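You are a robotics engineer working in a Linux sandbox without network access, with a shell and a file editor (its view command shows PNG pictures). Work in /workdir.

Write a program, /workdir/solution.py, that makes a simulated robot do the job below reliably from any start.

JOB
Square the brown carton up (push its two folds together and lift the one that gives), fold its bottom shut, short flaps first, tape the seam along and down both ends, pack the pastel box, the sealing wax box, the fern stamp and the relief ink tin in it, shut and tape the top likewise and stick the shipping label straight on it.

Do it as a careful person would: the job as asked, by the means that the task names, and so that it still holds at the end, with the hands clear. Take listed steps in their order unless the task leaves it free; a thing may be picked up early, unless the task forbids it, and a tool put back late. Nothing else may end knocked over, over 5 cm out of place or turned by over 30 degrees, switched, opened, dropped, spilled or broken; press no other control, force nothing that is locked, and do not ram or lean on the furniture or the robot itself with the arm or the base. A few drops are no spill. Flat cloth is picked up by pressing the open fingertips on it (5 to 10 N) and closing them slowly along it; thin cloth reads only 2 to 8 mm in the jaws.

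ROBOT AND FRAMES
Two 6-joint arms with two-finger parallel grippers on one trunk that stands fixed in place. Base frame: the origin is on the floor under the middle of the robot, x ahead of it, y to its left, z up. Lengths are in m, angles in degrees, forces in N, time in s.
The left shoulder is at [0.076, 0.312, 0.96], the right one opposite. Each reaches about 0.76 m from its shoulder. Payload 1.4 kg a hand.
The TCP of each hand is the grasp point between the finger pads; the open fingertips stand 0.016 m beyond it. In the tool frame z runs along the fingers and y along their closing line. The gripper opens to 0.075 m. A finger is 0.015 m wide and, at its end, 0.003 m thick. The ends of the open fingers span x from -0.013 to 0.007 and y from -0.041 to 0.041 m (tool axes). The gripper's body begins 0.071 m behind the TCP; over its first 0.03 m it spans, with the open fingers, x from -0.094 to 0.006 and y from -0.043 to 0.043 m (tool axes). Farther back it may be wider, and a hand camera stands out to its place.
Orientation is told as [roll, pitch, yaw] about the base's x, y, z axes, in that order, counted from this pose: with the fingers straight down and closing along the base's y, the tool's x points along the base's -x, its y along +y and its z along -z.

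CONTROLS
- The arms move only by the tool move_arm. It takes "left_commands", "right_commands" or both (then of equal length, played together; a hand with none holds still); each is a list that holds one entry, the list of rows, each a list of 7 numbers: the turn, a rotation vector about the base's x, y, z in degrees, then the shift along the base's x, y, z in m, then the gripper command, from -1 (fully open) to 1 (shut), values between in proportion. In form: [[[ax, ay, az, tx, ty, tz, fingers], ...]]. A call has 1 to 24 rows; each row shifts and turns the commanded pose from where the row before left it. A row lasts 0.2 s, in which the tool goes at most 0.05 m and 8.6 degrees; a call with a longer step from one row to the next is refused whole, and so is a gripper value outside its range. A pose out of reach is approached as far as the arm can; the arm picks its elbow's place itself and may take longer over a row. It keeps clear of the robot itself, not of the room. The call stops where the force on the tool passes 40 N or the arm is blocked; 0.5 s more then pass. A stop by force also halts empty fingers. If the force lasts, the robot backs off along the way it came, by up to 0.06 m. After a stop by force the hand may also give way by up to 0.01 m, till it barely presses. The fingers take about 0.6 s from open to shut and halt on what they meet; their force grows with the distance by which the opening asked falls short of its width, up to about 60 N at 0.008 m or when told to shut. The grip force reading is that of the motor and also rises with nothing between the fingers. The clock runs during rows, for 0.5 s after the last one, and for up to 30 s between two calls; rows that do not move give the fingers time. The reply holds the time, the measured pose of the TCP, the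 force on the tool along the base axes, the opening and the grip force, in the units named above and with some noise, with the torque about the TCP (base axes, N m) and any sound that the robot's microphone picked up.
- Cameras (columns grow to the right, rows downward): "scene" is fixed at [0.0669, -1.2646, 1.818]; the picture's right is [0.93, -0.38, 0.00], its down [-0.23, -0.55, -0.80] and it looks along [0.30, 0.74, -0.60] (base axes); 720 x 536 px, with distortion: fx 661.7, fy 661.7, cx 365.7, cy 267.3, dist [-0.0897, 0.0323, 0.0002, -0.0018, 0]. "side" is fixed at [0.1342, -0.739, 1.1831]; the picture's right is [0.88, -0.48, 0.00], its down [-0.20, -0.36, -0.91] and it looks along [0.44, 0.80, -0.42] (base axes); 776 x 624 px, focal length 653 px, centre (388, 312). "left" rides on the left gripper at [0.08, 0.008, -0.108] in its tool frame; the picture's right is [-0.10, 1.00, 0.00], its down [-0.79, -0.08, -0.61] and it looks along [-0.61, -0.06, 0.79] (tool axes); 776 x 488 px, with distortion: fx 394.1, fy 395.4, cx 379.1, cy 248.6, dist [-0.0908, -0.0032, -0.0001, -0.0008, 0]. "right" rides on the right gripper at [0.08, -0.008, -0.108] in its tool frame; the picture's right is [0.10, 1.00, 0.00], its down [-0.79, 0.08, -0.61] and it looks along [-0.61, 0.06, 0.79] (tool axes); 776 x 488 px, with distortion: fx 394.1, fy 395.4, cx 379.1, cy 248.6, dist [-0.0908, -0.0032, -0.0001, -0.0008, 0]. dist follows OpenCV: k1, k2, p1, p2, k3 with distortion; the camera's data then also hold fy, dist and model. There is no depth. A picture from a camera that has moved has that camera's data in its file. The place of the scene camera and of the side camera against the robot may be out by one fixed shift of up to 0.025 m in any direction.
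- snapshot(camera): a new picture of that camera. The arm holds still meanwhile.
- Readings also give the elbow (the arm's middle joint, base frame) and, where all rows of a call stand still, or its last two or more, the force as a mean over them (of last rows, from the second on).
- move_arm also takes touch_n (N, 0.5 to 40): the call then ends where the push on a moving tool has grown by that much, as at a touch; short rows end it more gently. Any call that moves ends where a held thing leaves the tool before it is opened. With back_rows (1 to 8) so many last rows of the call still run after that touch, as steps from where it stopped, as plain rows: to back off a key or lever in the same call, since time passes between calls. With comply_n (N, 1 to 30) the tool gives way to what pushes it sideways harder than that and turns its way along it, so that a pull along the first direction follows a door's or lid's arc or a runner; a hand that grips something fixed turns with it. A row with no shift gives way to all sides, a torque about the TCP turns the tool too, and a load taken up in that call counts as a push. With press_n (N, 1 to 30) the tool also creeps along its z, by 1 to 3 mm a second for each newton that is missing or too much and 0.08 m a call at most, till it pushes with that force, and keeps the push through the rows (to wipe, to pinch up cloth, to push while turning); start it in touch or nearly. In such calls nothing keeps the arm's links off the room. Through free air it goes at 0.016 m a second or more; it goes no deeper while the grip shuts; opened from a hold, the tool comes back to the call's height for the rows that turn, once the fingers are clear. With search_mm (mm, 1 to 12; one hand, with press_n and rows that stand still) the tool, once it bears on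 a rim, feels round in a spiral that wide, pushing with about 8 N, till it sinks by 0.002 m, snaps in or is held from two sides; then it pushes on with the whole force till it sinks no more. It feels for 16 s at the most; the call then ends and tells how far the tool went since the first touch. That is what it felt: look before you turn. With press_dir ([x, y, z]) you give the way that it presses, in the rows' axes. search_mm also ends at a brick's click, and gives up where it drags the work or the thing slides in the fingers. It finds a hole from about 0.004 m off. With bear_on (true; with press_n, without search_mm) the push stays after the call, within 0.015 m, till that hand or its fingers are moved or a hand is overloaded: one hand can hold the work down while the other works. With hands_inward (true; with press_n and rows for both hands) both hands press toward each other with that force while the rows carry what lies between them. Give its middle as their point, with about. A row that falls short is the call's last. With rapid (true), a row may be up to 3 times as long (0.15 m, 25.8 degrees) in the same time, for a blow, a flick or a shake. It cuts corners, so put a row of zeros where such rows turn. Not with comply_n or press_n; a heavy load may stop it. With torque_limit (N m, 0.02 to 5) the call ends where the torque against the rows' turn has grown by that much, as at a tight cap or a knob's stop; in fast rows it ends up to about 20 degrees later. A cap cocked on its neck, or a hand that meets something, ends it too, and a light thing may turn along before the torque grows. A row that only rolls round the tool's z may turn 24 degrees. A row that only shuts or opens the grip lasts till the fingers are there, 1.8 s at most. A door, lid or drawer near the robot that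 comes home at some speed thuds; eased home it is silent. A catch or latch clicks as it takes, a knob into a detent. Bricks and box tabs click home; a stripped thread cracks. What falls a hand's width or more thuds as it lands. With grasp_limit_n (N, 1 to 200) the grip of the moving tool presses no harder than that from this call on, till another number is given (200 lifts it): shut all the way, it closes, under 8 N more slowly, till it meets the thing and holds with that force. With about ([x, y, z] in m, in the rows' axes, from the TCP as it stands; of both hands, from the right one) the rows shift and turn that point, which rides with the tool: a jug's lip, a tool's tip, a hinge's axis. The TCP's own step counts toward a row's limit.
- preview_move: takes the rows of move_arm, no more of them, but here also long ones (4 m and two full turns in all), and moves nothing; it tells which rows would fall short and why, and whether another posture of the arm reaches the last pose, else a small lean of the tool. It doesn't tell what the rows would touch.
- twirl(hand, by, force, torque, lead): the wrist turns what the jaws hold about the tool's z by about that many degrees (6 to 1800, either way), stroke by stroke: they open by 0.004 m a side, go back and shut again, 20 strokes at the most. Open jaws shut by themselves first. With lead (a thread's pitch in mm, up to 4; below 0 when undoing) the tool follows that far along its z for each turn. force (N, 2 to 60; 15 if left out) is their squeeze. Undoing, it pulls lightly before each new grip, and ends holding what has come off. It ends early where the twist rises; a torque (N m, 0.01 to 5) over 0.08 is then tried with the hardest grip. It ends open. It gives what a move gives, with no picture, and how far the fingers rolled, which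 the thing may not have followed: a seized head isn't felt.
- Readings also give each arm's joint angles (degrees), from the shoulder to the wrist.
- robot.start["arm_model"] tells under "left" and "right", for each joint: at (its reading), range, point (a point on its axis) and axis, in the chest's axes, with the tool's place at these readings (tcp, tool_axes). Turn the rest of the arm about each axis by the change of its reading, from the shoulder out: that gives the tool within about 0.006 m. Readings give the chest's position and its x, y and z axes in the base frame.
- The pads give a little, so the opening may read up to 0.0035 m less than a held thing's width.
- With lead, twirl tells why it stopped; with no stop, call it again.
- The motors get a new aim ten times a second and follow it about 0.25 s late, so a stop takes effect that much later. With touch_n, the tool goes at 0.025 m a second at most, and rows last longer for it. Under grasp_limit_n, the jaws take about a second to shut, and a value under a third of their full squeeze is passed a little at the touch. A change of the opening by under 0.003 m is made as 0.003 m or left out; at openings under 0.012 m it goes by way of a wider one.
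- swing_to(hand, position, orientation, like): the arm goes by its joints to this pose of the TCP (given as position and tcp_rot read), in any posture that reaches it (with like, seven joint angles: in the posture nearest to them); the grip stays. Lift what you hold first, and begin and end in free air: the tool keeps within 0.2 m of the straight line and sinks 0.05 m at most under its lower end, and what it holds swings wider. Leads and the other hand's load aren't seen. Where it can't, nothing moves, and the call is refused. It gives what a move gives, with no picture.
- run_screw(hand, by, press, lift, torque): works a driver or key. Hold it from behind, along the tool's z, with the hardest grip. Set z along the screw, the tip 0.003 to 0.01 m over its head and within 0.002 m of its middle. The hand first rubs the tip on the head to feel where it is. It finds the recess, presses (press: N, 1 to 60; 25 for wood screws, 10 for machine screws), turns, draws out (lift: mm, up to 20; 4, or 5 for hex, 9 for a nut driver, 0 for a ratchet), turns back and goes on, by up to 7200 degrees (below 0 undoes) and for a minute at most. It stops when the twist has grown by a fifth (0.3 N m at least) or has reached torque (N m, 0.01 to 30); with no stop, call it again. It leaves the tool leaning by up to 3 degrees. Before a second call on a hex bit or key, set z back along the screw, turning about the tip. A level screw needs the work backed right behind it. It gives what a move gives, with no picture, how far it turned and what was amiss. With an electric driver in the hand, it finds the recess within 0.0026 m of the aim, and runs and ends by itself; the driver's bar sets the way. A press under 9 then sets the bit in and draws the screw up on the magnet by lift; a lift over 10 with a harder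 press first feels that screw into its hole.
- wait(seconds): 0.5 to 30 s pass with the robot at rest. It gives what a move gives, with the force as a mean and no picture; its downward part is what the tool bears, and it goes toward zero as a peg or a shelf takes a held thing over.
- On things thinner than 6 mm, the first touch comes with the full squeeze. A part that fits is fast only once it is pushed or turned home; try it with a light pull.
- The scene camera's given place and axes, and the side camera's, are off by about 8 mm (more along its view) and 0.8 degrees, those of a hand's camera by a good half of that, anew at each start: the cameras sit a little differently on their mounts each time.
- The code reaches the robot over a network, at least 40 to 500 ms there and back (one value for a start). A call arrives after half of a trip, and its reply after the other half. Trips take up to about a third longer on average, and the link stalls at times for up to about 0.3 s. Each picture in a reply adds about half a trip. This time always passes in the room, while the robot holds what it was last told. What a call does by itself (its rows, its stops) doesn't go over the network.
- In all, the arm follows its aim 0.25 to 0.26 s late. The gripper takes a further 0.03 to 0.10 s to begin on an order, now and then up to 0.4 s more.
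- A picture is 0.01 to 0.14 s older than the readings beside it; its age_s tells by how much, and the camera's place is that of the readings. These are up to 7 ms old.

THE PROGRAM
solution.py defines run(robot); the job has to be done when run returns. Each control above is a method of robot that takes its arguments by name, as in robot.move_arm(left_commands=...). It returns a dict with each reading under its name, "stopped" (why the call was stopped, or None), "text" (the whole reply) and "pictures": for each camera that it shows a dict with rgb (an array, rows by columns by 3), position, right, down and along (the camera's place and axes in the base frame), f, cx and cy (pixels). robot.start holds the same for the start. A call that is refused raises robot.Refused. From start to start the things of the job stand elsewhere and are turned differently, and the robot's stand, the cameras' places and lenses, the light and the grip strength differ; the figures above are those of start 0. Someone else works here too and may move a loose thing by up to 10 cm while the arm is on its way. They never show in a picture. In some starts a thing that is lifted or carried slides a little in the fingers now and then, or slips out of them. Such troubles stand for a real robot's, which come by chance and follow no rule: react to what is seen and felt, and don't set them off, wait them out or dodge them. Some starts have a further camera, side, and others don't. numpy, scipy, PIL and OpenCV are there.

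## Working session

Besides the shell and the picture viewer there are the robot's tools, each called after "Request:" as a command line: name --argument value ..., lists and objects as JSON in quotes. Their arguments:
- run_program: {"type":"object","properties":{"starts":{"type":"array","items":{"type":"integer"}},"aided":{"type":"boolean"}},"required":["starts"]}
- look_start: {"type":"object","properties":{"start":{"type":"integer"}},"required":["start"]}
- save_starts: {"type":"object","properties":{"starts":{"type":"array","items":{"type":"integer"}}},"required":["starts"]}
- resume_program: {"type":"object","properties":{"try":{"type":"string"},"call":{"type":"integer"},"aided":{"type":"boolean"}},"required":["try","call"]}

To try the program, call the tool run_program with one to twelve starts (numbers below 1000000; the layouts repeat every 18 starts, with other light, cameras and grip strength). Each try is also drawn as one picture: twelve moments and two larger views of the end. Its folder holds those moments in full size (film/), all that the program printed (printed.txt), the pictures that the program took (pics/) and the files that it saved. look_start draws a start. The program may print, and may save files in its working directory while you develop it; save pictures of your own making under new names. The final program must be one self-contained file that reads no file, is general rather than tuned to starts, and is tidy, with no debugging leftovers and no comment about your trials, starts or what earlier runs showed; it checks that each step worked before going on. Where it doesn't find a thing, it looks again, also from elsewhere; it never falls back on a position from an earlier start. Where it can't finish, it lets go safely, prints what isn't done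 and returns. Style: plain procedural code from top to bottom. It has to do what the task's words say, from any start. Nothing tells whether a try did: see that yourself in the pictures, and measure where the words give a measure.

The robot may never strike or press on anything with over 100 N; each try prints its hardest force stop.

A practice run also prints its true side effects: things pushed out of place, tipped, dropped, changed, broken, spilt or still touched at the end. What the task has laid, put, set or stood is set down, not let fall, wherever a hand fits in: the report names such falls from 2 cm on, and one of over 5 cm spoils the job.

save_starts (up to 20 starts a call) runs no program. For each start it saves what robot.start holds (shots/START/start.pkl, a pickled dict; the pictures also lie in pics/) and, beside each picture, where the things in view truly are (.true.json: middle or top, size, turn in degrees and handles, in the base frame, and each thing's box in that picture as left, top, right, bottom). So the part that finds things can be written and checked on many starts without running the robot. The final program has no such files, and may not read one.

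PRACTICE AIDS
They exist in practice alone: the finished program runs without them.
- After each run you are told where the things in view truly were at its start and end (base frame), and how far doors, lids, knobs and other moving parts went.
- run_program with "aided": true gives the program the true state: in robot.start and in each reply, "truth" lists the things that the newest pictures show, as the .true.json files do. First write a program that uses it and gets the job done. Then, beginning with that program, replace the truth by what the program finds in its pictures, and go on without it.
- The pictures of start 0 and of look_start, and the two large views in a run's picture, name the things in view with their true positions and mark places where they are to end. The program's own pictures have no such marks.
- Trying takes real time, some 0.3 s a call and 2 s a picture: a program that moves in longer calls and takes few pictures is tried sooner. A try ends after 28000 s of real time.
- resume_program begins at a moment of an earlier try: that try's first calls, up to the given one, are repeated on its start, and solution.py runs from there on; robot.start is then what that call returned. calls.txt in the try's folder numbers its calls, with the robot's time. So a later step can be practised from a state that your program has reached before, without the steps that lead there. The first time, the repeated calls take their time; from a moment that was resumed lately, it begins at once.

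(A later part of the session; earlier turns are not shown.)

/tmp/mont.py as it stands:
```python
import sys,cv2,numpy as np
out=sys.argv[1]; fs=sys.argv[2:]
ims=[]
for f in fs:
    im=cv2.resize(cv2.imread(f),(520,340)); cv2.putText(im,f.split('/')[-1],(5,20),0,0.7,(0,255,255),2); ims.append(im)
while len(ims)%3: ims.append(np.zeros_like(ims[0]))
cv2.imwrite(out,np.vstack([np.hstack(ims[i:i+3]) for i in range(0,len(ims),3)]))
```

View /workdir/view/a.jpg

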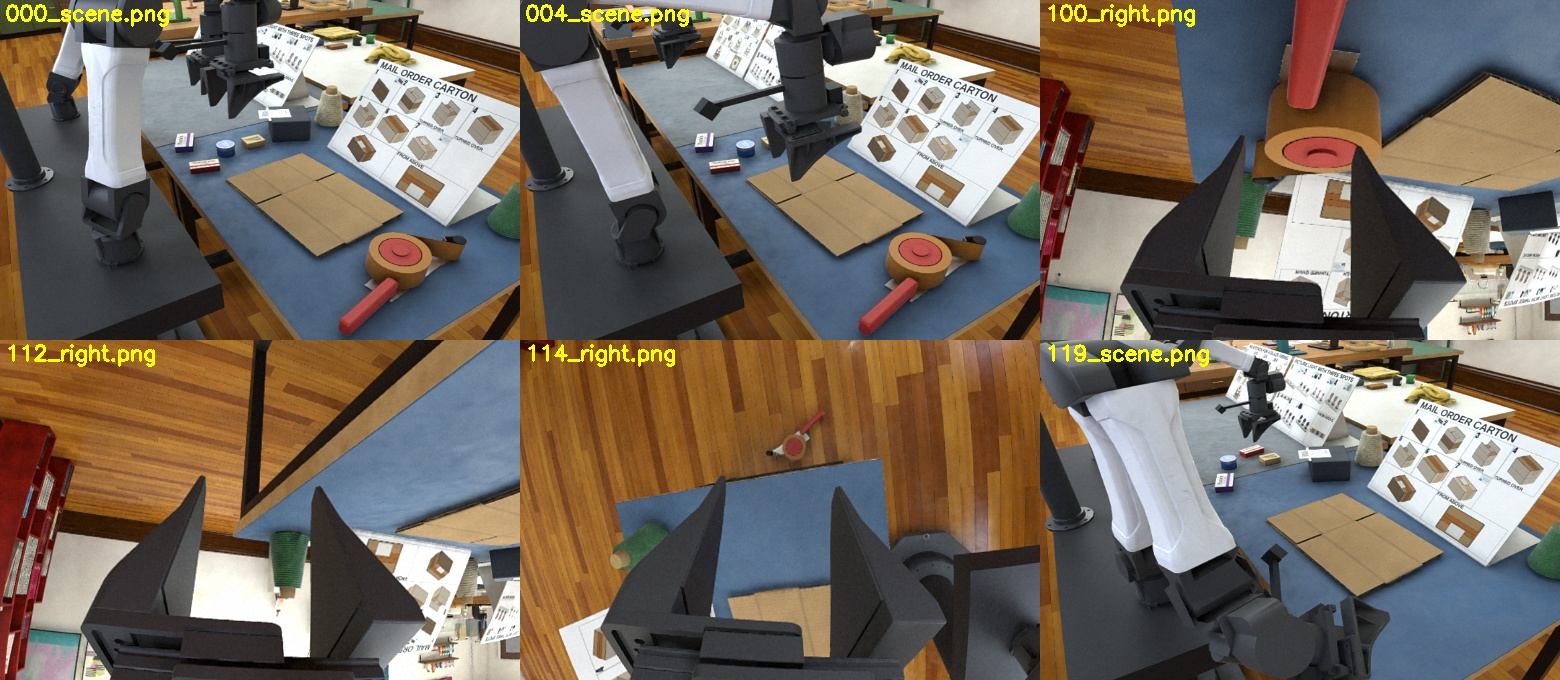

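```bash
cd /workdir; cat p/1_motion.py
```

```text
"""Makes up a carton, packs it, tapes it shut and labels it, with two soft arms.

Lengths are in m, angles in degrees, forces in N.  A pose is (position, rotation matrix) and may carry a
third entry, the force that the hand is to exert.  A spot is (x, y, yaw) on the table.  Most helpers take
stacks of their arguments too, so that many candidates can be rated at once.
"""
import itertools
import re
from functools import partial
from types import SimpleNamespace

import cv2
import numpy as np
from scipy.optimize import least_squares
from scipy.spatial.transform import Rotation

X, Y, Z = np.eye(3)
ZERO = np.zeros(3)
TABLE = 0.72
SIDE = {"left": 1, "right": -1}
OTHER = {"left": "right", "right": "left"}
g = SimpleNamespace()  # the robot, its last reply and all that is known of the scene


class Trouble(Exception):
    """A step did not work."""


class GiveUp(Exception):
    """A step did not work in several tries."""


# ---------------------------------------------------------------- geometry

SKEW = np.array([np.cross(np.eye(3), axis).ravel() for axis in np.eye(3)])
DOWN = np.diag([-1.0, 1.0, -1.0])


def sind(a):
    return np.sin(np.radians(a))


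def cosd(a):
    return np.cos(np.radians(a))


def wrap(a, period=360):
    return (a + period / 2) % period - period / 2


def vector(x, y, z):
    return np.stack(np.broadcast_arrays(x, y, z), -1).astype(float)


def norm(v):
    return np.linalg.norm(v, axis=-1)


def unit(v):
    return v / norm(v)[..., None]


def azimuth(v):
    return np.degrees(np.arctan2(v[..., 1], v[..., 0]))


def rot(v):
    """Rotation matrix of a rotation vector."""
    v = np.radians(v)
    a, k = norm(v)[..., None, None] / np.pi, (v @ SKEW).reshape(v.shape[:-1] + (3, 3))
    return np.eye(3) + np.sinc(a) * k + 0.5 * np.sinc(a / 2) ** 2 * k @ k


def about(axis, angle):
    return rot(np.multiply.outer(angle, axis))


def rotvec(R):
    return Rotation.from_matrix(R).as_rotvec(degrees=True)


def apply(R, v):
    return (R @ np.asarray(v, float)[..., None])[..., 0]


def axes(z, y):
    z = unit(z)
    y = unit(y - z * (y * z).sum(-1)[..., None])
    return np.stack([np.cross(y, z), y, z], -1)


def leaning(heading, lean, roll=0):
    """The tool pointing toward a heading, leaning from the vertical; roll 0 has the camera underneath."""
    return about(Z, heading) @ about(-Y, lean) @ DOWN @ about(-Z, roll)


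def with_point(P, R, point=(0, 0, 0.016), push=ZERO):
    """The pose that brings a point of the tool, as a rule the fingertips, to P."""
    return P - apply(R, point), R, push


def origin(spot):
    return np.asarray(spot) * [1, 1, 0] + TABLE * Z


def place(spot, pose):
    """A pose given in the frame of a spot, in the base frame."""
    T = about(Z, np.asarray(spot)[..., 2])
    p, R = origin(spot) + apply(T, pose[0]), T @ pose[1]
    shape = np.broadcast_shapes(p.shape[:-1], R.shape[:-2])
    push = apply(T, pose[2] if len(pose) > 2 else ZERO)
    return np.broadcast_to(p, shape + (3,)), np.broadcast_to(R, shape + (3, 3)), push


def raised(pose, height):
    return pose[0] + height * Z, pose[1]


def at(spot, point):
    return origin(spot) + apply(about(Z, np.asarray(spot)[..., 2]), point)


def beside(spot, x, y, turn=0):
    """A spot given in the frame of another."""
    return at(spot, vector(x, y, 0)) * [1, 1, 0] + vector(0, 0, np.asarray(spot)[..., 2] + turn)


def within(spot, P):
    return (P - origin(spot)) @ about(Z, spot[2])


def block(spot, middle, half):
    """A solid, (middle, axes, half sizes), that stands square in the frame of a spot."""
    return at(spot, middle), about(Z, spot[2]), np.array(half)


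def distance(P, solids):
    """Signed distance of points from the nearest solid."""
    best = np.full(P.shape[:-1], 1.0)
    for middle, R, half in solids:
        d = np.abs((P - middle) @ R) - half
        best = np.minimum(best, norm(np.maximum(d, 0)) + np.minimum(d.max(-1), 0))
    return best


# ---------------------------------------------------------------- the arms

LOW = np.array([-148, -88, 44, -88, 2, -118.0])
HIGH = np.array([173, 118, 175, 88, 178, 118.0])
STIFFNESS = np.array([80, 80, 80, 10, 10, 10.0])  # N m per radian
FRICTION = np.array([0.25, 0.85, 0.5, 0.62, 0.52, 0.4])  # how far each joint trails its aim
MOST_TURN, MOST_SHIFT = 16.5, 0.078  # an arm counts as blocked where its tool trails the aim by much more
MOST_SAG = 0.04  # likewise in free air, so the lead that overcomes friction is taken back at the end of a move
LIFTS = [(0, 0, 0), (7, 0, 0), (14, 0, 0), (24, 0, 0), (0, 12, 0), (0, 0, 25), (14, 14, 0), (14, 0, 30), (0, 25, 25),
         (38, 0, 0), (25, 25, 15)]  # turns of shoulder, elbow and wrist that raise the hand
EMPTY = (0, ZERO, 0.014 * Z)  # a hand's load: weight, centre of gravity, working point
FINGER_BALLS = np.array([(0, 0.001, 0.011, 0.006), (-0.004, 0.002, -0.004, 0.009), (-0.012, 0.002, -0.025, 0.016),
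                         (-0.035, 0, -0.05, 0.024)])  # x, y from the pad, z, radius
HAND_BALLS = np.array([
    (-0.07, 0, -0.065, 0.03), (-0.02, 0.02, -0.08, 0.03), (-0.02, -0.02, -0.08, 0.03), (-0.068, 0.02, -0.085, 0.03),
    (-0.068, -0.02, -0.085, 0.03), (-0.044, 0, -0.125, 0.035), (-0.044, 0, -0.166, 0.04),
    (0.03, 0, -0.118, 0.015), (0.085, 0.012, -0.113, 0.022), (0.085, -0.012, -0.113, 0.022)])
KNEE = np.r_[np.zeros(6), 0.05, 0.037, 0.025, 0.012, 0]  # how far the forearm stands out from the line of its joints
TRUNK = [(np.array([0.02, 0, 0.86]), np.eye(3), np.array([0.142, 0.42, 0.034])),
         (np.array([-0.02, 0, 1.0]), np.eye(3), np.array([0.06, 0.06, 0.6]))]


def shoulder(hand):
    return np.array([0.06, 0.3 * SIDE[hand], 0.96])


def inverse(hand, p, R):
    """Joint angles of the ideal arm for a pose."""
    s, z = -SIDE[hand], R[..., 2]
    wrist = p - 0.1664 * z - 0.044 * R[..., 0] - shoulder(hand)
    out = unit(wrist * [1, 1, 0])
    swing = np.arcsin(np.clip(out[..., 0] * z[..., 1] - out[..., 1] * z[..., 0], -1, 1))
    pitch = np.arctan2(-z[..., 2], (z * out).sum(-1))
    under = -np.sin(pitch)[..., None] * out - np.cos(pitch)[..., None] * Z
    roll = np.arctan2(-(R[..., 1] * under).sum(-1), (R[..., 0] * under).sum(-1))
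    r = norm(wrist[..., :2]) - 0.074 * np.cos(pitch) - 0.02
    h = wrist[..., 2] + 0.074 * np.sin(pitch)
    upper, fore = 0.264, np.hypot(0.245, 0.06)
    bend = np.arccos(np.clip((r * r + h * h - upper ** 2 - fore ** 2) / (2 * upper * fore), -1, 1))
    q2 = np.arctan2(r, h) - np.arctan2(fore * np.sin(bend), upper + fore * np.cos(bend))
    q3 = bend + np.arctan2(0.06, 0.245)
    q = [s * np.radians(azimuth(out)), q2, q3, pitch - q2 - q3 + np.pi / 2, np.pi / 2 - s * swing, s * roll]
    return np.degrees(np.stack(q, -1))


def forward(hand, q):
    """Pose of the ideal arm's tool, and the place and the axis of each joint."""
    s = -SIDE[hand]
    spins = np.array([s * Z, Y, Y, Y, -s * Z, s * X])
    links = [(0.02, 0, 0), (0, 0, 0.264), (0.245, 0, 0.06), (0.074, 0, 0), ZERO, (0.1664, 0, -0.044)]
    turns = rot(spins * (q - [0, 0, 90, 0, 90, 0])[..., None])
    p, R, places, pins = shoulder(hand) + 0 * q[..., :3], np.eye(3), [], []
    for i in range(6):
        R = R @ turns[..., i, :, :]
        places.append(p)
        pins.append(R @ spins[i])
        p = p + R @ links[i]
    return p, R @ np.c_[-Z, Y, X], np.stack(places, -2), np.stack(pins, -2)


def joint_error(arm, q, weight=0):
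    """True less read joint angles: fixed offsets, and the give of three joints under the arm's weight."""
    slope = q[..., 1] + q[..., 2] - 90
    wrist = (1.3 + 0.24 * weight) * cosd(slope + q[..., 3])
    elbow = wrist + (20 + weight) * (0.245 * cosd(slope) + 0.06 * sind(slope))
    upper = elbow + (32 + weight) * 0.264 * sind(q[..., 1])
    return arm["offset"] + np.stack([upper - 8, elbow - 5, wrist], -1) * arm["give"] @ np.eye(6)[1:4]


def joints_for(hand, p, R, *_):
    """What the joints read when the tool is truly at a pose."""
    arm = g.arm[hand]
    q = inverse(hand, p - arm["shift"], R)
    return q - joint_error(arm, q - arm["offset"], g.load[hand][0])


def pose_of(hand, q):
    """The tool's true pose when the joints read q."""
    p, R, _, _ = forward(hand, q + joint_error(g.arm[hand], q, g.load[hand][0]))
    return p + g.arm[hand]["shift"], R


def slack(q):
    """Degrees left to the nearest joint limit."""
    return np.minimum((q - LOW) * [1, 1, 0.7, 1, 1, 1], HIGH - q).min(-1)


def ease(hand, pose):
    return slack(joints_for(hand, *pose))


def read_pose(hand):
    R = Rotation.from_euler("xyz", g.reply[hand + "_tcp_rot"], degrees=True).as_matrix()
    return np.array(g.reply[hand + "_position"]), R @ DOWN


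def joints(hand):
    return inverse(hand, *read_pose(hand))


def measured(hand):
    return pose_of(hand, joints(hand))


def point_of(hand, point=(0, 0, 0.016)):
    p, R = measured(hand)
    return p + R @ point


def opening(hand):
    return g.reply[hand + "_grip_width"]


def lever(hand, q, point):
    """Joint torques per newton of force at a point of the tool."""
    p, R, places, pins = forward(hand, q)
    return np.cross(pins, p + R @ point - places)


def force(hand):
    """The force that the hand exerts at its working point, reckoned from how far the joints give."""
    q = joints(hand)
    weight, middle, point = g.load[hand]
    give = np.radians(inverse(hand, *g.command[hand]) - q - 0.7 * FRICTION * g.way[hand])
    torque = give * STIFFNESS - weight * lever(hand, q, middle)[:, 2]
    trust = 1 / (FRICTION * STIFFNESS)
    return np.linalg.lstsq(lever(hand, q, point) * trust[:, None], torque * trust, rcond=None)[0]


def balls(hand, pose, width=None):
    """The arm, the fingers, the hand and what it carries as balls: their middles and their radii."""
    p, R, shift = pose[0], pose[1], g.arm[hand]["shift"]
    finger = FINGER_BALLS + [0, (g.jaws[hand] if width is None else width) / 2, 0, 0]
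    held = np.vstack([finger, finger * [1, -1, 1, 1], HAND_BALLS, g.carried[hand]])
    _, _, places, pins = forward(hand, inverse(hand, p - shift, R))
    share = np.maximum(0, 1 - np.abs(np.linspace(1, 3, 11)[:, None] - np.arange(6)))
    knee = np.cross(unit(places[..., 3:4, :] - places[..., 2:3, :]), pins[..., 2:3, :])
    middles = [share @ places + shift + KNEE[:, None] * knee, p[..., None, :] + held[:, :3] @ np.swapaxes(R, -1, -2)]
    return np.concatenate(middles, -2), np.r_[np.full(11, 0.045), held[:, 3]]


def apart(a, b):
    return (norm(a[0][..., :, None, :] - b[0][..., None, :, :]) - a[1][:, None] - b[1]).min((-1, -2))


def clearance(hand, pose, solids, other=None, touched=(), width=None):
    """Least gap between an arm and the solids, the trunk, itself and the balls of the other arm.

    The fingers may meet the touched solids, and the rest may come close to them.
    """
    P, r = balls(hand, pose, width)
    gaps = [(distance(P, solids) - r).min(-1),
            np.delete(distance(P, touched) - r, np.s_[11:19], -1).min(-1) + 0.008,
            (distance(P, TRUNK) - r - np.clip(0.06 - 1.5 * r, -0.005, 0.013))[..., 5:].min(-1),
            apart((P[..., :5, :], r[:5]), (P[..., 19:, :], r[19:])) - 0.015]
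    return np.min(np.broadcast_arrays(*gaps, 1 if other is None else apart((P, r), other)), 0)


def rate(moments, solids, touched=(), width=None):
    """How well moments, each with a pose for one hand or both, suit the arms: up to 10, under 0 not at all."""
    score = 10
    for moment in moments:
        for hand, pose in moment.items():
            other = balls("right", moment["right"], width) if hand == "left" and "right" in moment else None
            gap = clearance(hand, pose, solids, other, touched, width)
            score = np.minimum(score, np.minimum(ease(hand, pose) - 2, 500 * (gap - 0.002)))
    return score


def options(*ranges):
    """All combinations of values, as one array for each range."""
    return np.array(list(itertools.product(*ranges)), float).T


# ---------------------------------------------------------------- moving

def aim(hand, p, R, push, friction=1):
    """The command under which the soft arm comes to a pose and pushes there with a force."""
    q = joints_for(hand, p, R)
    weight, middle, point = g.load[hand]
    g.way[hand] = np.clip(g.way[hand] + (q - g.q[hand]) / 0.12, -1, 1)
    g.trim[hand] = g.trim[hand] * np.exp(-np.abs(q - g.q[hand]).max() / 15)
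    g.q[hand] = q
    sag = np.degrees(weight * lever(hand, q, middle)[:, 2] / STIFFNESS)
    give = np.degrees(lever(hand, q, point) @ push / STIFFNESS)
    turn, shift = norm((sag + give) @ forward(hand, q)[3]), norm(np.radians(sag + give) @ lever(hand, q, ZERO))
    give /= max(1, turn / MOST_TURN, shift / MOST_SHIFT)
    q = q + sag + give + g.trim[hand][0] + friction * (FRICTION + g.trim[hand][1]) * g.way[hand]
    return forward(hand, np.clip(q, LOW + [1, 1, -6, 1, 1, 1], HIGH - 1))[:2]


def send(commands, **options):
    """Plays lists of commanded poses, one list a hand."""
    rows = {hand: [] for hand in commands}
    for poses in zip(*commands.values()):
        steps = [np.r_[rotvec(R @ g.command[hand][1].T), p - g.command[hand][0]]
                 for hand, (p, R) in zip(commands, poses)]
        parts = 1 + int(max(max(norm(step[:3]) / 8.4, norm(step[3:]) / 0.048) for step in steps))
        for hand, step, pose in zip(commands, steps, poses):
            rows[hand] += [[*map(float, step / parts), float(1 - g.jaws[hand] / 0.0375)]] * parts
            g.command[hand] = pose
    for i in range(0, len(rows[hand]), 24):
        g.reply = g.robot.move_arm(**{hand + "_commands": [rows[hand][i:i + 24]] for hand in rows}, **options)
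        text = g.reply["text"]
        g.heard += re.findall(r"\b(?:rip|snap)\b", text)
        g.astray |= {hand for hand in rows if hand + " hand out of reach" in text}
        misses = re.findall(r"short by ([\d.]+) m and ([\d.]+) degrees", text)
        if g.reply["stopped"] or any(float(shift) > 0.012 or float(turn) > 5 for shift, turn in misses):
            g.astray |= set(rows)
            for hand in SIDE if g.reply["stopped"] else rows:
                g.command[hand], g.want[hand], g.q[hand] = read_pose(hand), (*measured(hand), ZERO), joints(hand)
            raise Trouble("an arm fell short of its way: " + str(g.reply["stopped"] or "out of reach"))


def go(left=None, right=None, step=0.04, turn=7.0, rows=1, by_joints=False, jaws=None, **options):
    """Moves one hand or both through a pose or a list of poses, with the jaws at the given openings."""
    paths = {hand: path if isinstance(path, list) else [path]
             for hand, path in (("left", left), ("right", right)) if path is not None}
    for hand in jaws or {}:
        paths.setdefault(hand, [g.want[hand]] * max(map(len, paths.values()), default=1))
    if min(ease(hand, pose) for hand in paths for pose in paths[hand]) < -6:
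        raise Trouble("a pose is out of reach")
    g.jaws.update(jaws or {})
    commands = {hand: [] for hand in paths}
    for goals in zip(*paths.values()):
        legs = [(hand, g.want[hand], (*goal, ZERO)[:3]) for hand, goal in zip(paths, goals)]
        count = max(max(norm(rotvec(b[1] @ a[1].T)) / turn, norm(b[0] - a[0]) / step) for _, a, b in legs)
        count = max(rows, int(np.ceil(count - 1e-6)))
        for hand, a, b in legs:
            spin, qa, qb = rotvec(b[1] @ a[1].T), joints_for(hand, *a), joints_for(hand, *b)
            for s in np.arange(1, count + 1) / count:
                straight = a[0] + s * (b[0] - a[0]), rot(s * spin) @ a[1]
                pose = pose_of(hand, qa + s * (qb - qa)) if by_joints else straight
                commands[hand].append(aim(hand, *pose, a[2] + s * (b[2] - a[2])))
            g.want[hand] = b
    hanging = [hand for hand in paths if not g.want[hand][2].any()
               and norm(commands[hand][-1][0] - forward(hand, g.q[hand])[0]) > MOST_SAG]
    for hand in paths if hanging else ():
        commands[hand].append(aim(hand, *g.want[hand], hand not in hanging))
    send(commands, **options)


def settle(*hands, within=0.002):
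    """Trims the joints' aim and their friction, in equal shares, till hands in free air are where they should be."""
    for _ in range(3):
        off = [hand for hand in hands if norm(measured(hand)[0] - g.want[hand][0]) > within]
        if not off:
            return
        for hand in off:
            error = g.q[hand] - joints(hand)
            large = np.abs(error) > 0.1
            g.trim[hand] = g.trim[hand] + large * error / 2 * [np.ones(6), g.way[hand]]
            g.way[hand] = np.where(large, np.sign(error), g.way[hand])
        go(**{hand: g.want[hand] for hand in off})


def rejoin(hand):
    """After a row has fallen short, the commanded pose is unknown: in free air this makes it known again."""
    g.command[hand] = p, R = read_pose(hand)
    angles = Rotation.from_matrix(R @ DOWN).as_euler("xyz", degrees=True)
    try:
        g.reply = g.robot.swing_to(hand=hand, position=p.tolist(), orientation=angles.tolist(),
                                   like=list(g.reply[hand + "_joint angles"]))
        g.astray.remove(hand)
    except g.robot.Refused:
        g.command[hand] = forward(hand, joints(hand) + 0.7 * FRICTION * g.way[hand])[:2]
    g.trim[hand] = np.zeros((2, 6))
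    go(**{hand: g.want[hand]})


def back_off(hand, length=0.06, solids=None, other=None):
    """Draws a hand out of the work along the freest straight way."""
    p, R = g.want[hand][:2]
    ways = length * unit(options(*[(-1, -0.5, 0, 0.5, 1)] * 2, (0.15, 0.6, 1.5)).T)
    poses = p + ways[:, None] * np.linspace(0.25, 1, 4)[:, None], R
    other = balls(OTHER[hand], other or measured(OTHER[hand]))
    gaps = np.array([clearance(hand, poses, [solid], other) for solid in solids or everything()])
    score = np.minimum(gaps, 0.03).sum((0, 2)) + 2 * np.minimum(gaps.min(0), 0.01).sum(1)
    reach = ease(hand, poses).min(1)
    score += 0.02 * np.minimum(reach, 2) - 10 * (reach < -5) + 0.1 * ways @ (Z - R[:, 2] + SIDE[hand] * Y)
    go(**{hand: (p + ways[score.argmax()], R)}, step=0.02)


def route(hand, goal, solids, other):
    """The safest way by the joints to a pose: (gap that it lacks, poses on the way)."""
    ends = joints_for(hand, *g.want[hand]), joints_for(hand, *goal)
    times = np.r_[np.linspace(0, 1, 7), np.linspace(1, 2, 24), np.linspace(2, 3, 7)]
    for count in (1, 4, len(LIFTS)):
        lifts = np.array(list(itertools.product(LIFTS[:count], repeat=2)))
        corners = np.repeat([np.repeat(ends, 2, 0)], len(lifts), 0)
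        corners[:, 1:3, 1:4] = np.maximum(corners[:, 1:3, 1:4] - lifts, LOW[1:4] + 3)
        p, R = pose_of(hand, np.maximum(0, 1 - np.abs(times[:, None] - np.arange(4))) @ corners)
        gap = clearance(hand, (p, R), solids, other)
        need = np.minimum(gap[0, 0] + 0.15 * norm(p - p[0, 0]), gap[0, -1] + 0.15 * norm(p - p[0, -1])) - 0.004
        lack = np.maximum(np.minimum(need, 0.035) - gap, 0).max(1)
        best = np.argmin(lack + 1e-5 * lifts.sum((1, 2)))
        if lack[best] < 0.001:
            break
    return lack[best], [pose_of(hand, q) for q in corners[best, 1:3]] + [goal]


def travel(jaws=None, **goals):
    """Takes hands to poses through free air, over all that stands on the table, one after the other."""
    solids = everything()
    plans = []
    for order in itertools.permutations(goals):
        poses, ways = dict(g.want), []
        for hand in order:
            ways.append((hand, *route(hand, goals[hand], solids, balls(OTHER[hand], poses[OTHER[hand]]))))
            poses[hand] = goals[hand]
        plans.append(ways)
    for hand, _, path in min(plans, key=lambda ways: max(way[1] for way in ways)):
        if norm(path[0][0] - g.want[hand][0]) > 0.002:
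            go(**{hand: path[:1]}, by_joints=True)
        go(**{hand: path[1:]}, by_joints=True, jaws={hand: (jaws or g.jaws).get(hand, g.jaws[hand])})
        if hand in g.astray:
            rejoin(hand)


def begin(robot):
    g.robot, g.reply = robot, robot.start
    g.arm = {hand: {"offset": np.zeros(6), "give": np.array([0.1, 0.15, 0.15]), "shift": ZERO,
                    "mount": np.zeros(6)} for hand in SIDE}
    g.load, g.carried = dict.fromkeys(SIDE, EMPTY), dict.fromkeys(SIDE, np.zeros((0, 4)))
    g.command = {hand: read_pose(hand) for hand in SIDE}
    g.want = {hand: (*measured(hand), ZERO) for hand in SIDE}
    g.q, g.jaws = {hand: joints(hand) for hand in SIDE}, dict.fromkeys(SIDE, 0.075)
    g.way, g.trim = dict.fromkeys(SIDE, np.zeros(6)), dict.fromkeys(SIDE, np.zeros((2, 6)))
    g.scene_error, g.cast = np.zeros(6), {}
    g.table = g.board = g.carton = g.gun = g.grip = g.held = g.feeder = g.label = None
    g.goods, g.states, g.astray, g.heard = {}, [{}], set(), []
    g.taped = g.labelled = False
```

```bash
cd /workdir; cat p/3_finding.py; cat v/lib.py | head -60; cat v/lay.py | head -40
```

```text
# ---------------------------------------------------------------- finding things

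def find_table(pictures):
    """Spots of the blue table's near right corner and of the white board's foot, with y along the front edge."""
    P = grid(np.array([0.4, -0.1, 0]), (0.55, 0.8), 0.004)
    blue = cv2.morphologyEx(is_blue(mosaic(pictures, P)).astype(np.uint8), cv2.MORPH_OPEN, np.ones((6, 6)))
    P = P[blue > 0]
    if len(P) < 2000:
        raise Trouble("the table is not in sight")
    found = []
    for yaw in np.arange(-60, 60, 1.0):
        depths, widths, _ = (P @ about(Z, yaw)).T
        spot = beside(yaw * Z, np.percentile(depths, 0.4) - 0.002, np.percentile(widths, 0.5))
        raster = at(spot, vector(np.arange(-3, 125)[:, None] * 0.004, np.arange(0, 0.9, 0.01), 0))
        colour = mosaic(pictures, raster)
        blue, white = is_blue(colour), colour.min(-1) > 4.85
        front = (blue[6] & ~white[0] & (colour[0, :, 0] > colour[0, :, 2] - 0.1)).sum()
        foot = (blue[60:-5] & white[65:]).sum(1)
        found.append((front + foot.max(), *spot, 0.238 + 0.004 * foot.argmax() if foot.max() > 12 else 0.38))
    found = np.array(found)
    _, *spot, depth = found[np.convolve(found[:, 0], np.hanning(7), "same").argmax()]
    return np.array(spot), beside(spot, depth, 0)


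def facing(depth, aside):
    """A spot on the table at a depth, to the left of the carton by a distance."""
    return beside(g.table, depth, within(g.table, origin(g.carton["spot"]))[1] + aside)


def find_flat_carton(pictures):
    """Finds the flat carton as a card-coloured oblong on the table."""
    best = (0,)
    for turn in np.arange(-45, 46, 3):
        P = grid(beside(g.table, 0.2, 0.35, turn), (0.42, 0.56), 0.005, 0.01)
        colour = mosaic(pictures, P)
        card = like(colour, BROWN) * (within(g.table, P)[..., 0] > -0.01) - 0.3 - is_blue(colour)
        card = (card * (norm(colour - UNSEEN) > 0.001)).astype(np.float32)
        score = 2 * cv2.boxFilter(card, -1, (70, 49), normalize=False)
        score -= cv2.boxFilter(card, -1, (76, 55), normalize=False)
        i, j = np.unravel_index(score[28:-28, 38:-38].argmax(), (len(P) - 56, P.shape[1] - 76))
        best = max(best, (score[i + 28, j + 38], *P[i + 28, j + 38, :2], g.table[2] + turn))
    if best[0] < 700:
        raise Trouble("the flat carton is not in sight")
    return np.array(best[1:])


def find_mount(pictures):
    """How a hand's camera sits, from the fingertips in its pictures: mean error and a factor of its spread."""
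    picture, spread = pictures[0], np.repeat([0.003, 0.4], 3)
    steady = np.percentile([norm(np.hypot(*np.gradient(p["log"], axis=(0, 1)))) for p in pictures], 35, 0)
    steady = cv2.GaussianBlur(np.sqrt(steady).astype(np.float32), (0, 0), 0.8)
    corners = np.array([(0.005, 0.0085, -0.007), (0.005, 0.0024, 0.0155), (0.003, 0, 0.017), (-0.009, 0, 0.016)])
    rim = np.vstack([np.linspace(a, b, 12) for a, b in zip(corners, corners[1:])]) + picture["width"] / 2 * Y
    shifts = options(*[np.arange(-30, 30.1, 0.5)] * 2).T
    tips, found = rim[18] * [[1, 1, 1], [1, -1, 1]], []
    for side in (1, -1):
        uv = pixel(picture, rim * [1, side, 1], picture["told"])
        found.append(uv[18] + shifts[sample(steady, uv + shifts[:, None]).sum(1).argmax()])

    def cost(x):
        pose = picture["told"][0] + (x * spread)[:3], rot((x * spread)[3:]) @ picture["told"][1]
        return np.r_[(pixel(picture, tips, pose) - found).ravel() / 1.5, x]

    best = least_squares(cost, np.zeros(6))
    if best.cost > 12:
        return np.zeros(6), np.diag(spread)
    return best.x * spread, spread[:, None] * np.linalg.cholesky(np.linalg.inv(best.jac.T @ best.jac))


def calibrate(pictures):
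    """Finds the errors of both arms and of all cameras from pictures of the flat carton."""
    spot, arms = g.carton["spot"], dict(g.arm)
    mounts = {hand: find_mount([picture for picture in pictures if picture["hand"] == hand]) for hand in SIDE}
    insides = [like(picture["log"], BROWN) for picture in pictures]
    turns = rot(options(np.arange(-9, 9.1, 0.7), np.arange(-9, 9.1, 0.7), (-6, -3, 0, 3, 6)).T)
    for picture, inside in zip(pictures, insides):
        eye, R = picture["pose"]
        P, N, _ = outline(carton_solids(), eye, 0.012)
        trials = R @ turns @ R.T
        best = agreement(picture, inside, eye + (P - eye) @ trials, N @ trials, 0.008).argmax()
        picture["pose"] = eye, trials[best] @ R

    def model(x):
        for hand, part in zip(SIDE, np.split(x[:36], 2)):
            offset, shift, give, mount = np.split(part, (6, 9, 12))
            arm = {"offset": offset * [1, 1, 1, 3, 3, 3], "give": arms[hand]["give"] + 0.04 * give,
                   "mount": mounts[hand][0] + mounts[hand][1] @ mount}
            rest = np.array([0, 20, 90, 70, 90, 0.0])
            drift = forward(hand, rest + joint_error(arm, rest))[0] - forward(hand, rest)[0]
            g.arm[hand] = {**arm, "shift": 0.005 * shift - drift}
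        g.scene_error = x[36:42] * np.repeat([0.012, 0.6], 3)
        g.carton["spot"] = spot + x[42:] * [0.04, 0.04, 4]
        for picture in pictures:
            picture["pose"] = camera_pose(picture)
        return carton_solids()

    _, in_sight, on_edge = fit(pictures, insides, carton_solids(), model, 45, (14, 9, 5, 3))
    for hand in SIDE:
        g.want[hand] = (*pose_of(hand, g.q[hand]), ZERO)
    return in_sight, on_edge


def top_cues(name, colour):
    """For the top of a thing: a measure in which it stands out from all around it, and its own mark."""
    red, green, blue = np.moveaxis(colour, -1, 0)
    if name == "relief ink tin":
        return 1.5 * blue - 0.75 * red, (blue - red - 0.5) / 0.6 * (blue > 4.8)
    if name == "hub":
        return red - 1.5 * green + 0.5 * blue, redness(colour) / 4
    if name == "label":
        return np.minimum(red, blue), np.minimum(red, blue) - 4.95
    marks = {"pastel box": (np.minimum(red, blue) - green - 0.08) / 0.25,
             "sealing wax box": (np.minimum(red - green, 2 * (red - green) - green + blue) - 0.25) / 0.3,
             "fern stamp": np.minimum(green - blue - 0.15, 0.16 - red + green) / 0.12}
    return red, marks[name]


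def find_top(name, pictures, spot, half, base=0, span=90):
    """The spot of a thing within half and a span of turn of another spot, found by its top; None if it is not there."""
    length, width, height = {**GOODS, "label": LABEL, "hub": (0.074, 0.074, 0.054)}[name]
    turns = np.arange(-span, span + 1, 10.0) if length > width else [0]
    for cell in (0.003, 0.001):
        rim = round((np.hypot(length, width) / 2 + 0.01) / cell)
        P = grid(spot, np.array(half) + rim * cell, cell, base + height)
        measure, mark = top_cues(name, mosaic(pictures, P))
        found = []
        for turn in turns:
            u, v, _ = np.moveaxis(grid(np.array([0, 0, -turn]), [rim * cell] * 2, cell), -1, 0)
            sides = np.array([u - length / 2, -u - length / 2, v - width / 2, -v - width / 2])
            out = sides.max(0) if length > width else np.hypot(u, v) - width / 2
            inner = np.clip(0.5 - out / cell, 0, 1)
            bands = (np.abs(out) < 0.008) * (sides >= sides.max(0))
            steps = np.array([cv2.filter2D(measure, -1, inside / inside.sum() - outside / outside.sum())
                              for inside, outside in zip(bands * inner, bands * (1 - inner))])
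            score = np.minimum(steps, 0.9).mean(0) + np.minimum(steps.min(0), 0.5)
            score *= np.minimum(cv2.filter2D(np.clip(mark, 0, 1).astype(np.float32), -1, inner / inner.sum()) / 0.08, 1)
            score = (score * (within(g.board, P)[..., 0] < 0.06))[rim:-rim, rim:-rim]
            found.append((score.max(), *P[rim:-rim, rim:-rim].reshape(-1, 3)[score.argmax(), :2], spot[2] + turn))
        score, *spot = max(found)
        spot, half, turns = np.array(spot), (0.006, 0.006), np.arange(-9, 9.1, 1.5) if length > width else [0]
    corners = at(spot, options((-1, 1), (-1, 1), [1]).T * (length / 2 + 0.003, width / 2 + 0.003, base + height))
    cut_off = name in GOODS and np.any([seen(picture, corners)[1] for picture in pictures], 0).sum() < 3
    return spot if score > 0.3 and not cut_off else None


def red_parts(spot):
    """The handle and the hub of the lying gun as solids."""
    hub = beside(spot, *HUB[:2])
    return [block(spot, (0.066, 0, GUN_HEIGHT), (0.064, 0.0107, 0.014))] + [
        block(hub + turn * Z, (GUN_HEIGHT + 0.0235) * Z, (0.036, 0.0063, 0.001)) for turn in range(0, 180, 20)]


def find_gun(pictures, spot, half, span=70):
    """The spot of the gun, under the end of its handle, if its hub is within half and a span of turn of another."""
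    hub = find_top("hub", pictures, spot, half)
    if hub is None:
        return None
    spots = vector(hub[0], hub[1], spot[2] + np.arange(-span, span + 1, 2))[:, None]
    handle = mosaic(pictures, at(spots, np.linspace((0.01, 0, 0.04), (0.12, 0, 0.04), 12) - HUB))
    roller = mosaic(pictures, at(spots, ROLLER - HUB + options((-0.005, 0.005), (-0.005, 0.005), [0.056]).T))
    score = redness(handle).mean(1) + np.clip(4.4 - roller.max(-1), 0, 0.5).mean(1)
    hub = spots[np.convolve(score, np.hanning(7), "same").argmax(), 0]
    return fit_gun(pictures, beside(hub, *-HUB[:2]))


def fit_gun(pictures, spot):
    """The spot of the gun if it lies close to a spot, else None."""
    def moved(x):
        return beside(hub + x * [0.004, 0.004, 3], *-HUB[:2])

    insides = [redness(picture["log"]) for picture in pictures]
    hub = rough_fit(pictures, insides, red_parts(spot), beside(spot, *HUB[:2]), 0.018, 0.008)
    x, in_sight, on_edge = fit(pictures, insides, red_parts(moved(ZERO)), lambda x: red_parts(moved(x)), 3, (12, 7, 4))
    log("   gun fit", in_sight, on_edge, x)
    return moved(x) if on_edge.sum() > max(15, 0.45 * in_sight.sum()) else None


def fit_carton(pictures, reach, state):
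    """Seeks the carton in a state within reach of its spot: the share of its outline that is found, and its state."""
    carton, insides = {**g.carton, **state}, [like(picture["log"], BROWN) for picture in pictures]
    carton["spot"] = rough_fit(pictures, insides, carton_solids(**carton), carton["spot"], reach, 0.014)
    flat = carton["square"] < 10

    def changed(x):
        return {**carton, "spot": carton["spot"] + x[:3] * [0.01, 0.01, 5],
                "square": carton["square"] + x[3] * (0.3 if flat else 2 if carton["foot"] else 7),
                "flaps": carton["flaps"] + x[4:] * 7 * (carton["flaps"] > 0)}

    x, in_sight, on_edge = fit(pictures, insides, carton_solids(**carton), lambda x: carton_solids(**changed(x)), 8,
                               (16, 9, 4))
    log("   fit", in_sight, on_edge, round(on_edge.sum() / max(in_sight.sum(), 80), 2))
    return on_edge.sum() / max(in_sight.sum(), 80), changed(x)


def locate_carton(*hands):
    """Finds the carton in the likeliest of the states that it may be in; tells how far it is from the first.

    The given hands look from good postures, and from others if that does not do.
    """
    def seek_within(reach, turns=(0,)):
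        for number, state in enumerate(states):
            for turn in turns:
                share, carton = fit_carton(pictures, reach, {**state, "spot": state["spot"] + turn * Z})
                found.append((share - 0.03 * (number > 0) - 0.05 * (turn != 0), len(found), carton))

    states, points, found = [{**g.carton, **state} for state in g.states], carton_points(**g.states[0]), []
    pictures = [picture for hand in hands for picture in look(hand, points)]
    pictures += [shoot(camera) for camera in ("left", "right", "scene") if camera not in hands]
    seek_within(0.04)
    if max(found)[0] < 0.75:
        seek_within(0.12)
    if max(found)[0] < 0.62 and hands:
        pictures, found = [picture for hand in hands for picture in look(hand, points, 2, 0.4, 0.6)], []
        park(*hands)
        pictures.append(shoot("scene"))
        seek_within(0.14, (0, 60, -60))
    share, _, carton = max(found)
    moved = norm((carton["spot"] - states[0]["spot"]) * [1, 1, 0.002])
    if share < (0.3 if moved < 0.012 else 0.52):
        raise Trouble("the carton is not where it should be")
    g.carton, g.states = carton, [{}]
    return moved


def check_flaps(flaps, least, complaint):
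    """Sees that some of the flaps are folded in far enough; if they seem not to be, both hands take a second look."""
    carton, states = g.carton, g.states
    for hands in (["left"], SIDE):
        g.carton, g.states = carton, states
        locate_carton(*hands)
        if min(g.carton["flaps"][flaps]) > least:
            return
    raise Trouble(complaint)


def seek(finder, hand, spot, reach):
    """Finds a thing near a spot: from where a hand is, else from other postures."""
    found = finder([shoot(hand)], spot, (0.04, 0.04))
    for count, half in ((2, reach), (4, 2 * reach)):
        if found is None:
            pictures = look(hand, grid(spot, (half, half), half / 3).reshape(-1, 3), count, 0.28, 0.6)
            found = finder(pictures + [shoot("scene")], spot, (half, half))
    if found is None:
        raise Trouble("a thing is not in sight")
    return found


def survey():
    """Calibrates arms and cameras on the flat carton, and finds all the things."""
    pictures = [shoot("scene")]
    g.eye = pictures[0]["pose"][0]
    park("left", "right")
    pictures.append(shoot("scene"))
    g.table, board = find_table(pictures)
    g.board = beside(g.table, min(within(g.table, origin(board))[0] - 0.02, 0.38), 0)
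    g.carton = {**FLAT, "spot": find_flat_carton(pictures)}
    zones = {"left": (facing(0.22, 0.26), (0.22, 0.26)), "right": (facing(0.24, -0.28), (0.2, 0.16))}
    for hand, count in (("right", 2), ("left", 4)):
        pictures += look(hand, carton_points(), 6, 0.33, 0.56)
        if sum(picture["hand"] == hand for picture in pictures) < 3:
            raise Trouble("the " + hand + " camera cannot be brought to the carton")
        pictures += look(hand, grid(*zones[hand], 0.04).reshape(-1, 3), count, 0.33, 0.6)
        park(hand)
    pictures.append(shoot("scene"))
    calibrate(pictures[1:])
    g.table, g.board = find_table(pictures[1:])

    def first(finder, hand, turn=0):
        spot, half = zones[hand]
        found = finder(pictures[1:], spot + turn * Z, np.add(half, 0.06))
        return seek(finder, hand, spot + turn * Z, 0.16) if found is None else found

    g.gun = g.home = first(find_gun, "right", 10)
    g.goods = {name: first(partial(find_top, name), "left") for name in GOODS}
    g.feeder = first(partial(find_top, "label"), "left")
    g.feeder[2] = g.table[2] + wrap(g.feeder[2] - g.table[2], 180)
import sys,pickle,glob,json,time,os
sys.path.insert(0,'/workdir/dev')
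from truth import truth
from sheet import sheet
for f in sorted(glob.glob('/workdir/p/[1-8]*.py')): exec(compile(open(f).read(),f,'exec'))
np.set_printoptions(precision=3,suppress=True,linewidth=170)
def start(s):
    class R_: start=pickle.load(open(f'/workdir/shots/{s}/start.pkl','rb'))
    begin(R_); return R_.start
def bgr(L): return np.clip(np.exp(L)-10,0,255).astype(np.uint8)[...,::-1].copy()
def dots(im,uv,col,r=1):
    for p in np.reshape(uv,(-1,2)): cv2.circle(im,tuple(int(round(x*8)) for x in np.clip(p,-999,3000)),int(8*r),col,-1,cv2.LINE_AA,3)
    return im
def load(f,keep=True):
    """develop a recorded shot; keep=True keeps the present calibration/cast"""
    cam,raw,rep,st,tr=pickle.load(open(f,'rb')); raw=dict(raw); raw['rgb']=cv2.imdecode(raw['rgb'],1)
    if keep: st={k:v for k,v in st.items() if k in('way','load','carried','q','want')}
    g.__dict__.update(st); g.reply=rep; pic=develop(raw,cam); pic['truth']=tr; return pic
def shots(run): return sorted(glob.glob(f'/workdir/runs/{run}/shot*.pkl'))
def overlay(pic,solids,col=(0,255,0),im=None):
    im=bgr(pic['log']) if im is None else im; return dots(im,pixel(pic,outline(solids,pic['pose'][0])[0]),col)
def tile(ims,name,cols=3,w=520):
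    ims=[cv2.resize(i,(w,int(w*0.66)),interpolation=cv2.INTER_AREA) for i in ims]
    while len(ims)%cols: ims.append(ims[0]*0)
    cv2.imwrite(f'/workdir/view/{name}.jpg',np.vstack([np.hstack(ims[i:i+cols]) for i in range(0,len(ims),cols)]),[1,85])
def run_data(run):
    start(0); g.arm,g.scene_error,g.carton,g.cast,g.table=pickle.load(open(f'/workdir/runs/{run}/cal.pkl','rb')); pics=[load(f) for f in shots(run)]
    tr={}
    for p in pics[::-1]: tr.update(p['truth'])
    return pics,tr
exec(open('/workdir/v/lib.py').read())
D=SimpleNamespace(); log=lambda *a:None
def layout(s):
    """world as in the truth; table, board and gun from the (uncalibrated) scene picture"""
    st=start(s); f=f'/tmp/lay{s}.pkl'; t=truth(s)
    if not os.path.exists(f):
        pics=[develop(st['pictures']['scene'],'scene')]; g.table,g.board=find_table(pics)
        if s==15: g.table=np.array([0.21,-0.57,0])
        fl=find_flat_carton(pics); g.carton={'spot':fl}
        c=t['brown carton']; sp=np.r_[(np.array(c['centre'])+0.07*about(Z,c['yaw'])[:,0])[:2],c['yaw']+90]; off=(sp-fl)*[1,1,0]
        gun=find_gun(pics,facing(0.24,-0.28)+10*Z,(0.26,0.22))
        if gun is None: print('no gun',s)
        if s in (13,17): gun=np.array([0.015,-0.27,-30])-off+(s==13)*np.array([-0.05,-0.06,0])
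        pickle.dump((g.table+off,g.board+off,sp,None if gun is None else gun+off,off),open(f,'wb'))
    g.table,g.board,sp,g.gun,off=pickle.load(open(f,'rb')); g.home=g.gun
    g.carton={"spot":sp,"lying":True,"square":2,"foot":0,"flaps":np.zeros(4)}
    sp=lambda n:np.r_[t[n]['centre'][:2],t[n]['yaw']+90*(t[n]['size'][1]>t[n]['size'][0])]
    g.goods={n:sp(n) for n in GOODS}; g.feeder=sp('shipping label'); g.feeder[2]=wrap(g.feeder[2],180); return off
```

```bash
cd /workdir; P=runs/086_start80/pics; python3 /tmp/mont.py view/b.jpg $P/604_right.png $P/618_right.png $P/644_right.png $P/659_right.png $P/703_right.png $P/717_right.png $P/743_right.png $P/757_right.png $P/748_scene.png;  P=runs/086_start79/pics; python3 /tmp/mont.py view/c.jpg $P/578_right.png $P/595_right.png $P/653_scene.png $P/658_right.png $P/663_scene.png $P/672_right.png; ls runs/086_start79/film
```

```text
00_0s.png
01_63s.png
02_177s.png
03_306s.png
04_475s.png
05_620s.png
06_766s.png
07_917s.png
08_1057s.png
09_1141s.png
10_1278s.png
11_1417s.png
```

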